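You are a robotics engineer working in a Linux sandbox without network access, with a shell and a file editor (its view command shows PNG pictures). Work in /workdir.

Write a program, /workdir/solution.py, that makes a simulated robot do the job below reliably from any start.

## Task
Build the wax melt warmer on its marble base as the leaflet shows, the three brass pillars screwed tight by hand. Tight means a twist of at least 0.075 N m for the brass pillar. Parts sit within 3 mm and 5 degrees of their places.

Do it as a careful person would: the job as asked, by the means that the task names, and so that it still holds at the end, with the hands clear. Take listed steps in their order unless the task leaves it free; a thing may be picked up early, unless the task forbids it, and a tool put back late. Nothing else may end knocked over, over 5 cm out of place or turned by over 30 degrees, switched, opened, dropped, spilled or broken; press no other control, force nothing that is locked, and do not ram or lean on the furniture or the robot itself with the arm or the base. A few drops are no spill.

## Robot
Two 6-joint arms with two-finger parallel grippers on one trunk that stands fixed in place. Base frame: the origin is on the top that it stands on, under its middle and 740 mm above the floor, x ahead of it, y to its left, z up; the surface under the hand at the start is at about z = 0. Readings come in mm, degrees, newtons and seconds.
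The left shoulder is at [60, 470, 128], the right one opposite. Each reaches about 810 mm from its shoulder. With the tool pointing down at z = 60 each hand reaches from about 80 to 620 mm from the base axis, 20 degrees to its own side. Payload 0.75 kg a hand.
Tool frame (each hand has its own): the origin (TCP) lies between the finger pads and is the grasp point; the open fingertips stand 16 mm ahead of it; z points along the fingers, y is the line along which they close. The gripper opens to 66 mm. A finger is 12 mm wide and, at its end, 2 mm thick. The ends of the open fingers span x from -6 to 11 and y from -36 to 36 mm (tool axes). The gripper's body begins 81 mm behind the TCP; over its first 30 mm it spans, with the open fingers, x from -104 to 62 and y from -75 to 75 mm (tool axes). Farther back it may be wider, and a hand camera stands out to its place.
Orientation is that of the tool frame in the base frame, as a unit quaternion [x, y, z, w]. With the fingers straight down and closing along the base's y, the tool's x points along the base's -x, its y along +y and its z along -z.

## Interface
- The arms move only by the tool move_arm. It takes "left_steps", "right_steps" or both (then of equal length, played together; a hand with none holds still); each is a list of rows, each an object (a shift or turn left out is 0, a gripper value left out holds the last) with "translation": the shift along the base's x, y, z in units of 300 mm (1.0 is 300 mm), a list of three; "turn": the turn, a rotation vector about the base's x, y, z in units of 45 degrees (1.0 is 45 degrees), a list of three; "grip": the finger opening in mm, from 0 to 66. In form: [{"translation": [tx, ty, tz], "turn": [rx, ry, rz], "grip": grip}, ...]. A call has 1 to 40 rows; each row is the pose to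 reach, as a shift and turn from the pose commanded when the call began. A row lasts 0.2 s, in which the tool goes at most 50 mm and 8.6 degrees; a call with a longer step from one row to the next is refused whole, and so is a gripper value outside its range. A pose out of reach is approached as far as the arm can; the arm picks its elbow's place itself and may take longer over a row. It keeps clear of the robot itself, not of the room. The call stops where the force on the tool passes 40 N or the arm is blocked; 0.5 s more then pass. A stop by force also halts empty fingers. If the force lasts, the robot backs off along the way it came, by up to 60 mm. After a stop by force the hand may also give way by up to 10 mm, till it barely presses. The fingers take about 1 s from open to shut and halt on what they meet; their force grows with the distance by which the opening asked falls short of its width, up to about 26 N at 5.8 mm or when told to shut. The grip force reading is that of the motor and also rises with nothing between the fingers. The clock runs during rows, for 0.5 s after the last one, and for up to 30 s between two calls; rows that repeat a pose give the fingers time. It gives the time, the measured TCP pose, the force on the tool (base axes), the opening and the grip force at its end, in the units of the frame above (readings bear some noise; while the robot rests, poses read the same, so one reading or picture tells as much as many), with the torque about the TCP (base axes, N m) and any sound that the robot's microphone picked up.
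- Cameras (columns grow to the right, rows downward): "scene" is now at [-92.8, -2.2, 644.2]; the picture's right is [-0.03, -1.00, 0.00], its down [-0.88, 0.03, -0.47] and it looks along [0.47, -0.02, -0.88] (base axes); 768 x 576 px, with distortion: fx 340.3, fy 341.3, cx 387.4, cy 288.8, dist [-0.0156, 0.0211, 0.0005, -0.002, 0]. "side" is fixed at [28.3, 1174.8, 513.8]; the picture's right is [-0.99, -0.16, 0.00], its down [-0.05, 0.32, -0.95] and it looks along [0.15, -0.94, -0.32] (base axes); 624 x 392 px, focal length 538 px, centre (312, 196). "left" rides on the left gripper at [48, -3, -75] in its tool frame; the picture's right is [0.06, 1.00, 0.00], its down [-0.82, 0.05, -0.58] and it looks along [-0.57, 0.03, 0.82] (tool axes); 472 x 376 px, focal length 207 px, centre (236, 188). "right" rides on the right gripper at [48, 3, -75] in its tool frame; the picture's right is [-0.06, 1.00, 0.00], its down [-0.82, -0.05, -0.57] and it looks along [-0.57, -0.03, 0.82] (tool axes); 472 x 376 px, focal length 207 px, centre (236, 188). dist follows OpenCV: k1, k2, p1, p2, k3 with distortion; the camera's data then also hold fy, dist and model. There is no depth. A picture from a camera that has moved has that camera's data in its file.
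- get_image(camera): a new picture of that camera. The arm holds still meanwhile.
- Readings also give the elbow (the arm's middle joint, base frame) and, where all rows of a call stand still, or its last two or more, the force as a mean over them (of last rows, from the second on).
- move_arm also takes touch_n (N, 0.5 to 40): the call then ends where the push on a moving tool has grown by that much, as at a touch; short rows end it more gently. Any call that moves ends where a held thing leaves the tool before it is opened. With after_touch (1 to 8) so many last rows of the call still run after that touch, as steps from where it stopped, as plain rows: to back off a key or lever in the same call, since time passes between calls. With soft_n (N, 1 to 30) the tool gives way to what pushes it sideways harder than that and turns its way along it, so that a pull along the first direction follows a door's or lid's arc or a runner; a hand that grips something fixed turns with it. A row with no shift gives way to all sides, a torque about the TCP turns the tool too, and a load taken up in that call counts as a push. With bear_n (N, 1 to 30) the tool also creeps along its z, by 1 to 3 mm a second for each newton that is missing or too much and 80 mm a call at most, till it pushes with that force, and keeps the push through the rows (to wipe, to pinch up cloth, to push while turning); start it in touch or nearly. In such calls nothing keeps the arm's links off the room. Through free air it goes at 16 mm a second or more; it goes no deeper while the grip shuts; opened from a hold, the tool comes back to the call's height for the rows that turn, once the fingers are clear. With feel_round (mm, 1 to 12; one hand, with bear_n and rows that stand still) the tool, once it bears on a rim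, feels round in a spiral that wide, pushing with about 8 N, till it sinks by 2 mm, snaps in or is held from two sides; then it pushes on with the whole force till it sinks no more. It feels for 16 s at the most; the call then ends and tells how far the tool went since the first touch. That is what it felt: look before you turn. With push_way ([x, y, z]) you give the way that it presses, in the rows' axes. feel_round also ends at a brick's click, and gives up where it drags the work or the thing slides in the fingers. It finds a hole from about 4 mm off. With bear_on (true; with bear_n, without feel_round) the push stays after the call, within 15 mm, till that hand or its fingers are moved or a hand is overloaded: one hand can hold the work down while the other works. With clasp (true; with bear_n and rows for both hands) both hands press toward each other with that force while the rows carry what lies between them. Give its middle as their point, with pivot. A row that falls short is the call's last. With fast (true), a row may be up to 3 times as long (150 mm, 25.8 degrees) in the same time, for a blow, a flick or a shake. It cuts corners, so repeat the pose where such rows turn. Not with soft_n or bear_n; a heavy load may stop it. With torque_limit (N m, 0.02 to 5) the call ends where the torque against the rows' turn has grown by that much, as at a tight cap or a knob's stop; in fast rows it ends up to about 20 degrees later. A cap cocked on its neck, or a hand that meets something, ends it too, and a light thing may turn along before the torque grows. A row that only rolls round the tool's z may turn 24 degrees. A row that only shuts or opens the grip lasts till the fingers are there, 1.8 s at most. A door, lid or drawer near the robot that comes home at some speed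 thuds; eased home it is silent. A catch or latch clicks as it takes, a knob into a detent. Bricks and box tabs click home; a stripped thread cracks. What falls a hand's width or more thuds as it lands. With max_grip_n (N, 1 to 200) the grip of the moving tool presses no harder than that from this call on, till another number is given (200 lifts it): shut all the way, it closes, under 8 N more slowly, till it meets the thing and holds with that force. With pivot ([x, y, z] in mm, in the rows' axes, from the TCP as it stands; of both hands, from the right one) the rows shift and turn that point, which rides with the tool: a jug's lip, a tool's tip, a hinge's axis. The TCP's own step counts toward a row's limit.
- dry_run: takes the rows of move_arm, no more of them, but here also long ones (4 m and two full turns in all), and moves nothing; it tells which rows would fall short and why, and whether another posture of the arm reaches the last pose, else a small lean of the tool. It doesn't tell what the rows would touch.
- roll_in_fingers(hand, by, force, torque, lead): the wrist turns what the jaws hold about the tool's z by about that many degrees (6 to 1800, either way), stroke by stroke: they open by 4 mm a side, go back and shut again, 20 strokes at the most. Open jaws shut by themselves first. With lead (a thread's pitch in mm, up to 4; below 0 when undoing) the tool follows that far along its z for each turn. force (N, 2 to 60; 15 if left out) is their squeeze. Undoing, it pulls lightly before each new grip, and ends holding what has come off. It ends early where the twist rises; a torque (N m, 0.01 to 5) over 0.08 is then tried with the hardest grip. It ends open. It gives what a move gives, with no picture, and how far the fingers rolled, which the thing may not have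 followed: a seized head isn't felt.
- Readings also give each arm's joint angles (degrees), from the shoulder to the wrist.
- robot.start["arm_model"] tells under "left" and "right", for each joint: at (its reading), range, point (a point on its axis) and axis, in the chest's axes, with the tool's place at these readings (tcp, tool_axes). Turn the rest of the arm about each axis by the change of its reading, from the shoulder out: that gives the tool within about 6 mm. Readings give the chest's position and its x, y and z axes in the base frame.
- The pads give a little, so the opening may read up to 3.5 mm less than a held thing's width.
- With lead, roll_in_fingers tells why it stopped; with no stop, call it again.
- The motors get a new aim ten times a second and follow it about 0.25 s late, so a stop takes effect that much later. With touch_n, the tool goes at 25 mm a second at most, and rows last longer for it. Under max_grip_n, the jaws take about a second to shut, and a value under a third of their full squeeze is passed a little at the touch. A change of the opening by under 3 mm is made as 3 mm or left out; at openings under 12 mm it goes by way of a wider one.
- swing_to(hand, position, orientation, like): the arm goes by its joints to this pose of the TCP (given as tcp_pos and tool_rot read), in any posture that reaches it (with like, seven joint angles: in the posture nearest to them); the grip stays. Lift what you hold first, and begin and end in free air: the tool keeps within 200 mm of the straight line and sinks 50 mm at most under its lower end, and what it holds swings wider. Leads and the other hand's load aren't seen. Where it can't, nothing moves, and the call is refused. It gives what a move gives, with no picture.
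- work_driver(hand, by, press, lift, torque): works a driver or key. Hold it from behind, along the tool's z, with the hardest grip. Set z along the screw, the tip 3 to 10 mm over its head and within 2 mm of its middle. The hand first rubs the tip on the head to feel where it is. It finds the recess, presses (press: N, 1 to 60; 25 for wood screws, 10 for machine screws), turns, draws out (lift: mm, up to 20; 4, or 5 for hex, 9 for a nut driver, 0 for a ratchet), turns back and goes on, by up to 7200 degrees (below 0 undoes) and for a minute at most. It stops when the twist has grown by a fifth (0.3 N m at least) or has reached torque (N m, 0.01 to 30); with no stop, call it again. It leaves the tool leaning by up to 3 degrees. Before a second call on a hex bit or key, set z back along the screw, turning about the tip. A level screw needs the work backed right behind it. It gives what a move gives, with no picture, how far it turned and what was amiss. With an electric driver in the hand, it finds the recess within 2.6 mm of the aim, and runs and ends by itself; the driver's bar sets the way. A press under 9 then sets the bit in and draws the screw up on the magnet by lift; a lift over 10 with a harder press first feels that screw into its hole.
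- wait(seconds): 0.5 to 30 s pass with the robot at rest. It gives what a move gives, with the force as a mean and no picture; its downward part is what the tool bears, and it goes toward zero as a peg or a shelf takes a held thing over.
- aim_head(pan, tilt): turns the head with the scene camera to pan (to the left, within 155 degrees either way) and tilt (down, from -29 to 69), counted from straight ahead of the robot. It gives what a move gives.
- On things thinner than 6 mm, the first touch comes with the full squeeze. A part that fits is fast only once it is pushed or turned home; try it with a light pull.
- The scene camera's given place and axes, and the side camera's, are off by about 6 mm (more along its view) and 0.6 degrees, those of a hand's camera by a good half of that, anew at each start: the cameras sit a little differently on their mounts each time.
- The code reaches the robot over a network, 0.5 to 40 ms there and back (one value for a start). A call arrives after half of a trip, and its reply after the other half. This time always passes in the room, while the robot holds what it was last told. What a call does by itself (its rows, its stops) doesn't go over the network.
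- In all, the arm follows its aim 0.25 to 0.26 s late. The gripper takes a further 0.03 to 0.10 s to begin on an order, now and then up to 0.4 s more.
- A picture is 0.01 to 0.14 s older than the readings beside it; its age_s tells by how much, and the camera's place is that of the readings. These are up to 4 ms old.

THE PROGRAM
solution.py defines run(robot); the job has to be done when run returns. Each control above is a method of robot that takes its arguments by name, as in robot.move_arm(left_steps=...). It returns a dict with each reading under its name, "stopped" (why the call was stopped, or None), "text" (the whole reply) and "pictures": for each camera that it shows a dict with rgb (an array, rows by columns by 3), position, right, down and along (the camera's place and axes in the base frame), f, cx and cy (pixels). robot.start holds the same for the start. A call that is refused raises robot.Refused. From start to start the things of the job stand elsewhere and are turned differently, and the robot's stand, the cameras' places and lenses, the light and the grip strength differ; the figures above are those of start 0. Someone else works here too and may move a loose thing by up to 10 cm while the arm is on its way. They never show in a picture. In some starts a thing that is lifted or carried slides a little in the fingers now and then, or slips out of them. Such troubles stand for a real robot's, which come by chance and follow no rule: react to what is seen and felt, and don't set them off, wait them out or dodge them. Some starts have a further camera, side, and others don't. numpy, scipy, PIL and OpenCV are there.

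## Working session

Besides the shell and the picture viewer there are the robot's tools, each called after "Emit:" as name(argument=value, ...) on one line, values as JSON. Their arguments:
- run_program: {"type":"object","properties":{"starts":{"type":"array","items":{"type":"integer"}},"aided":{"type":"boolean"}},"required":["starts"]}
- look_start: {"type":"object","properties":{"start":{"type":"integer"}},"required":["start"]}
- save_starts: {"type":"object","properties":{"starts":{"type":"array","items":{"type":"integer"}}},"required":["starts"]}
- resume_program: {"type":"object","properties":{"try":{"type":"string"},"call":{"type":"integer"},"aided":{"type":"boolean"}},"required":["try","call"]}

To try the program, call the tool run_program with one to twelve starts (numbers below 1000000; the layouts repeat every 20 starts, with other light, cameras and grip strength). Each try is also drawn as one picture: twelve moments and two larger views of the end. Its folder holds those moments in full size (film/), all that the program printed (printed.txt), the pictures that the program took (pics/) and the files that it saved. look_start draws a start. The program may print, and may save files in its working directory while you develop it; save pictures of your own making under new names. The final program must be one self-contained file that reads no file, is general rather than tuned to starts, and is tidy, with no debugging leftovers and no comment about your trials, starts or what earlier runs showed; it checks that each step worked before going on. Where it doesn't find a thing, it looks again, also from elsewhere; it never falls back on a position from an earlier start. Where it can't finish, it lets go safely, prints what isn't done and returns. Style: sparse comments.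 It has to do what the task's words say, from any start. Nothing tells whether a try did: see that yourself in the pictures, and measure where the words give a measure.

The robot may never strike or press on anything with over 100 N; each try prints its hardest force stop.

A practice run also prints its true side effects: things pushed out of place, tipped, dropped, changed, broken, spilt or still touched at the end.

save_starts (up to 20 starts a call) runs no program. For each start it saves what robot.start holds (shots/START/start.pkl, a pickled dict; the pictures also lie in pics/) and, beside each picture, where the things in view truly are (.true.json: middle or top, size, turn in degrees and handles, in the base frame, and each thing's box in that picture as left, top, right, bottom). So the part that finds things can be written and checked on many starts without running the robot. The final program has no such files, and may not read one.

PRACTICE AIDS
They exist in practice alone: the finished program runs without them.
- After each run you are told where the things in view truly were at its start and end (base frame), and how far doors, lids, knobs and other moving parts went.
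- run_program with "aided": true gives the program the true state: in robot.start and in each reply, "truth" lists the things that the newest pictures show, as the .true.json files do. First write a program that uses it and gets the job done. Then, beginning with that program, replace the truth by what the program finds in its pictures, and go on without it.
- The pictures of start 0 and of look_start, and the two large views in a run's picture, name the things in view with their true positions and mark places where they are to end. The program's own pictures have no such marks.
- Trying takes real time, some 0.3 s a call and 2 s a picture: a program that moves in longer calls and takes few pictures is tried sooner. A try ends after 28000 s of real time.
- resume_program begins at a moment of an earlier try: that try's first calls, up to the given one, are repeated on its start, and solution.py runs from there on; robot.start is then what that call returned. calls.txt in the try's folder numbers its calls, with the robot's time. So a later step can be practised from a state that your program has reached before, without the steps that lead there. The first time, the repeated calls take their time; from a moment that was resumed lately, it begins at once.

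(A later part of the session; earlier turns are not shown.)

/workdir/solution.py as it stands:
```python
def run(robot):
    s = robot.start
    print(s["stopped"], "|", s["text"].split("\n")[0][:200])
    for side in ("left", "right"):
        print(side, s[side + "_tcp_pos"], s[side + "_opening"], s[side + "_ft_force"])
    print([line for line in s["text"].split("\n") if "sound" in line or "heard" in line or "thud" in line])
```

Emit:
resume_program(try="053_start105", call=375)

```text
start 105: the program ran to its end; ended at 745 s after 0 calls; force stops 1, the hardest at 40 N; side effects: melt dish is still touched; picture: runs/057_start105/film.png
truly, at the start (base frame, mm): marble warmer base middle [280.0, 33.0, 15.0], turned -88.0 degrees; teal tealight holder middle [244.0, 417.0, 13.0], turned 80.0 degrees; red night light middle [506.0, 315.0, 11.0], turned -78.0 degrees; amber pane middle [230.0, 172.0, 48.0], turned -79.0 degrees; amber pane middle [279.0, 181.0, 48.0], turned -79.0 degrees; amber pane middle [328.0, 191.0, 48.0], turned -79.0 degrees; black top plate middle [306.0, -227.0, 9.0], turned 107.0 degrees; white melt dish middle [444.0, -222.0, 11.0], turned 105.0 degrees; purple wax melt middle [415.0, 212.0, 10.0], turned -27.0 degrees; brass pillar middle [341.0, -93.0, 59.0], turned -88.0 degrees; brass pillar middle [391.0, -92.0, 59.0], turned -88.0 degrees; brass pillar middle [441.0, -90.0, 59.0], turned -88.0 degrees; pillar block middle [391.0, -92.0, 11.0], turned -88.0 degrees; pane stand middle [279.0, 181.0, 12.0], turned -79.0 degrees; medium mould tube middle [323.0, -380.0, 40.0], turned -90.0 degrees; slim mould tube middle [418.0, -380.0, 50.0], turned -90.0 degrees
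truly, at the end (base frame, mm): marble warmer base middle [275.0, 26.0, 15.0], turned -98.0 degrees; teal tealight holder middle [275.0, 26.0, 31.0], turned 28.0 degrees; red night light middle [274.0, 25.0, 48.0], turned -131.0 degrees; amber pane middle [290.0, -11.0, 56.0], turned 22.0 degrees; amber pane middle [235.0, 31.0, 56.0], turned -98.0 degrees; amber pane middle [299.0, 57.0, 56.0], turned -38.0 degrees; black top plate middle [274.0, 26.0, 122.0], turned 142.0 degrees; white melt dish middle [444.0, -223.0, 13.0], turned 105.0 degrees; purple wax melt middle [415.0, 212.0, 10.0], turned -27.0 degrees; brass pillar middle [254.0, 78.0, 71.0], turned -68.0 degrees; brass pillar middle [330.0, 18.0, 71.0], turned -99.0 degrees; brass pillar middle [240.0, -18.0, 71.0], turned -67.0 degrees; pillar block middle [390.0, -93.0, 11.0], turned -88.0 degrees; slim mould tube middle [418.0, -380.0, 50.0], turned -90.0 degrees; medium mould tube middle [323.0, -380.0, 40.0], turned -90.0 degrees; blue mould foot middle [418.0, -470.0, 10.0], turned -90.0 degrees
stopped in row 4 (right hand): the force on the tool passed its limit at 40 N (the readings are from after the stop); the commanded pose is now the measured one | time: 744.6
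left [282.1, 486.4, 261.5] 65.9 [0.3, 0.2, 1.0]
right [445.5, -224.5, 29.5] 57.4 [-1.2, -0.1, -0.6]
[]
```

```bash
cd /workdir && cp final_solution.bak solution.py && md5sum solution.py runs/053_start105/solution.py && wc -l solution.py && python3 -m py_compile solution.py && echo compiled && grep -nE "open\(|pickle|truth|imwrite|\.save\(|json" solution.py; ls runs | tail -20
```

```text
6177096b92a67fe7dd6e34d8ad1d2ebc  solution.py
6177096b92a67fe7dd6e34d8ad1d2ebc  runs/053_start105/solution.py
1650 solution.py
compiled
052_start96
052_start97
052_start98
052_start99
053_start103
053_start104
053_start105
053_start106
053_start107
053_start108
053_start109
053_start110
053_start111
053_start112
053_start113
053_start114
054_start112
055_start111
056_start105
057_start105
```

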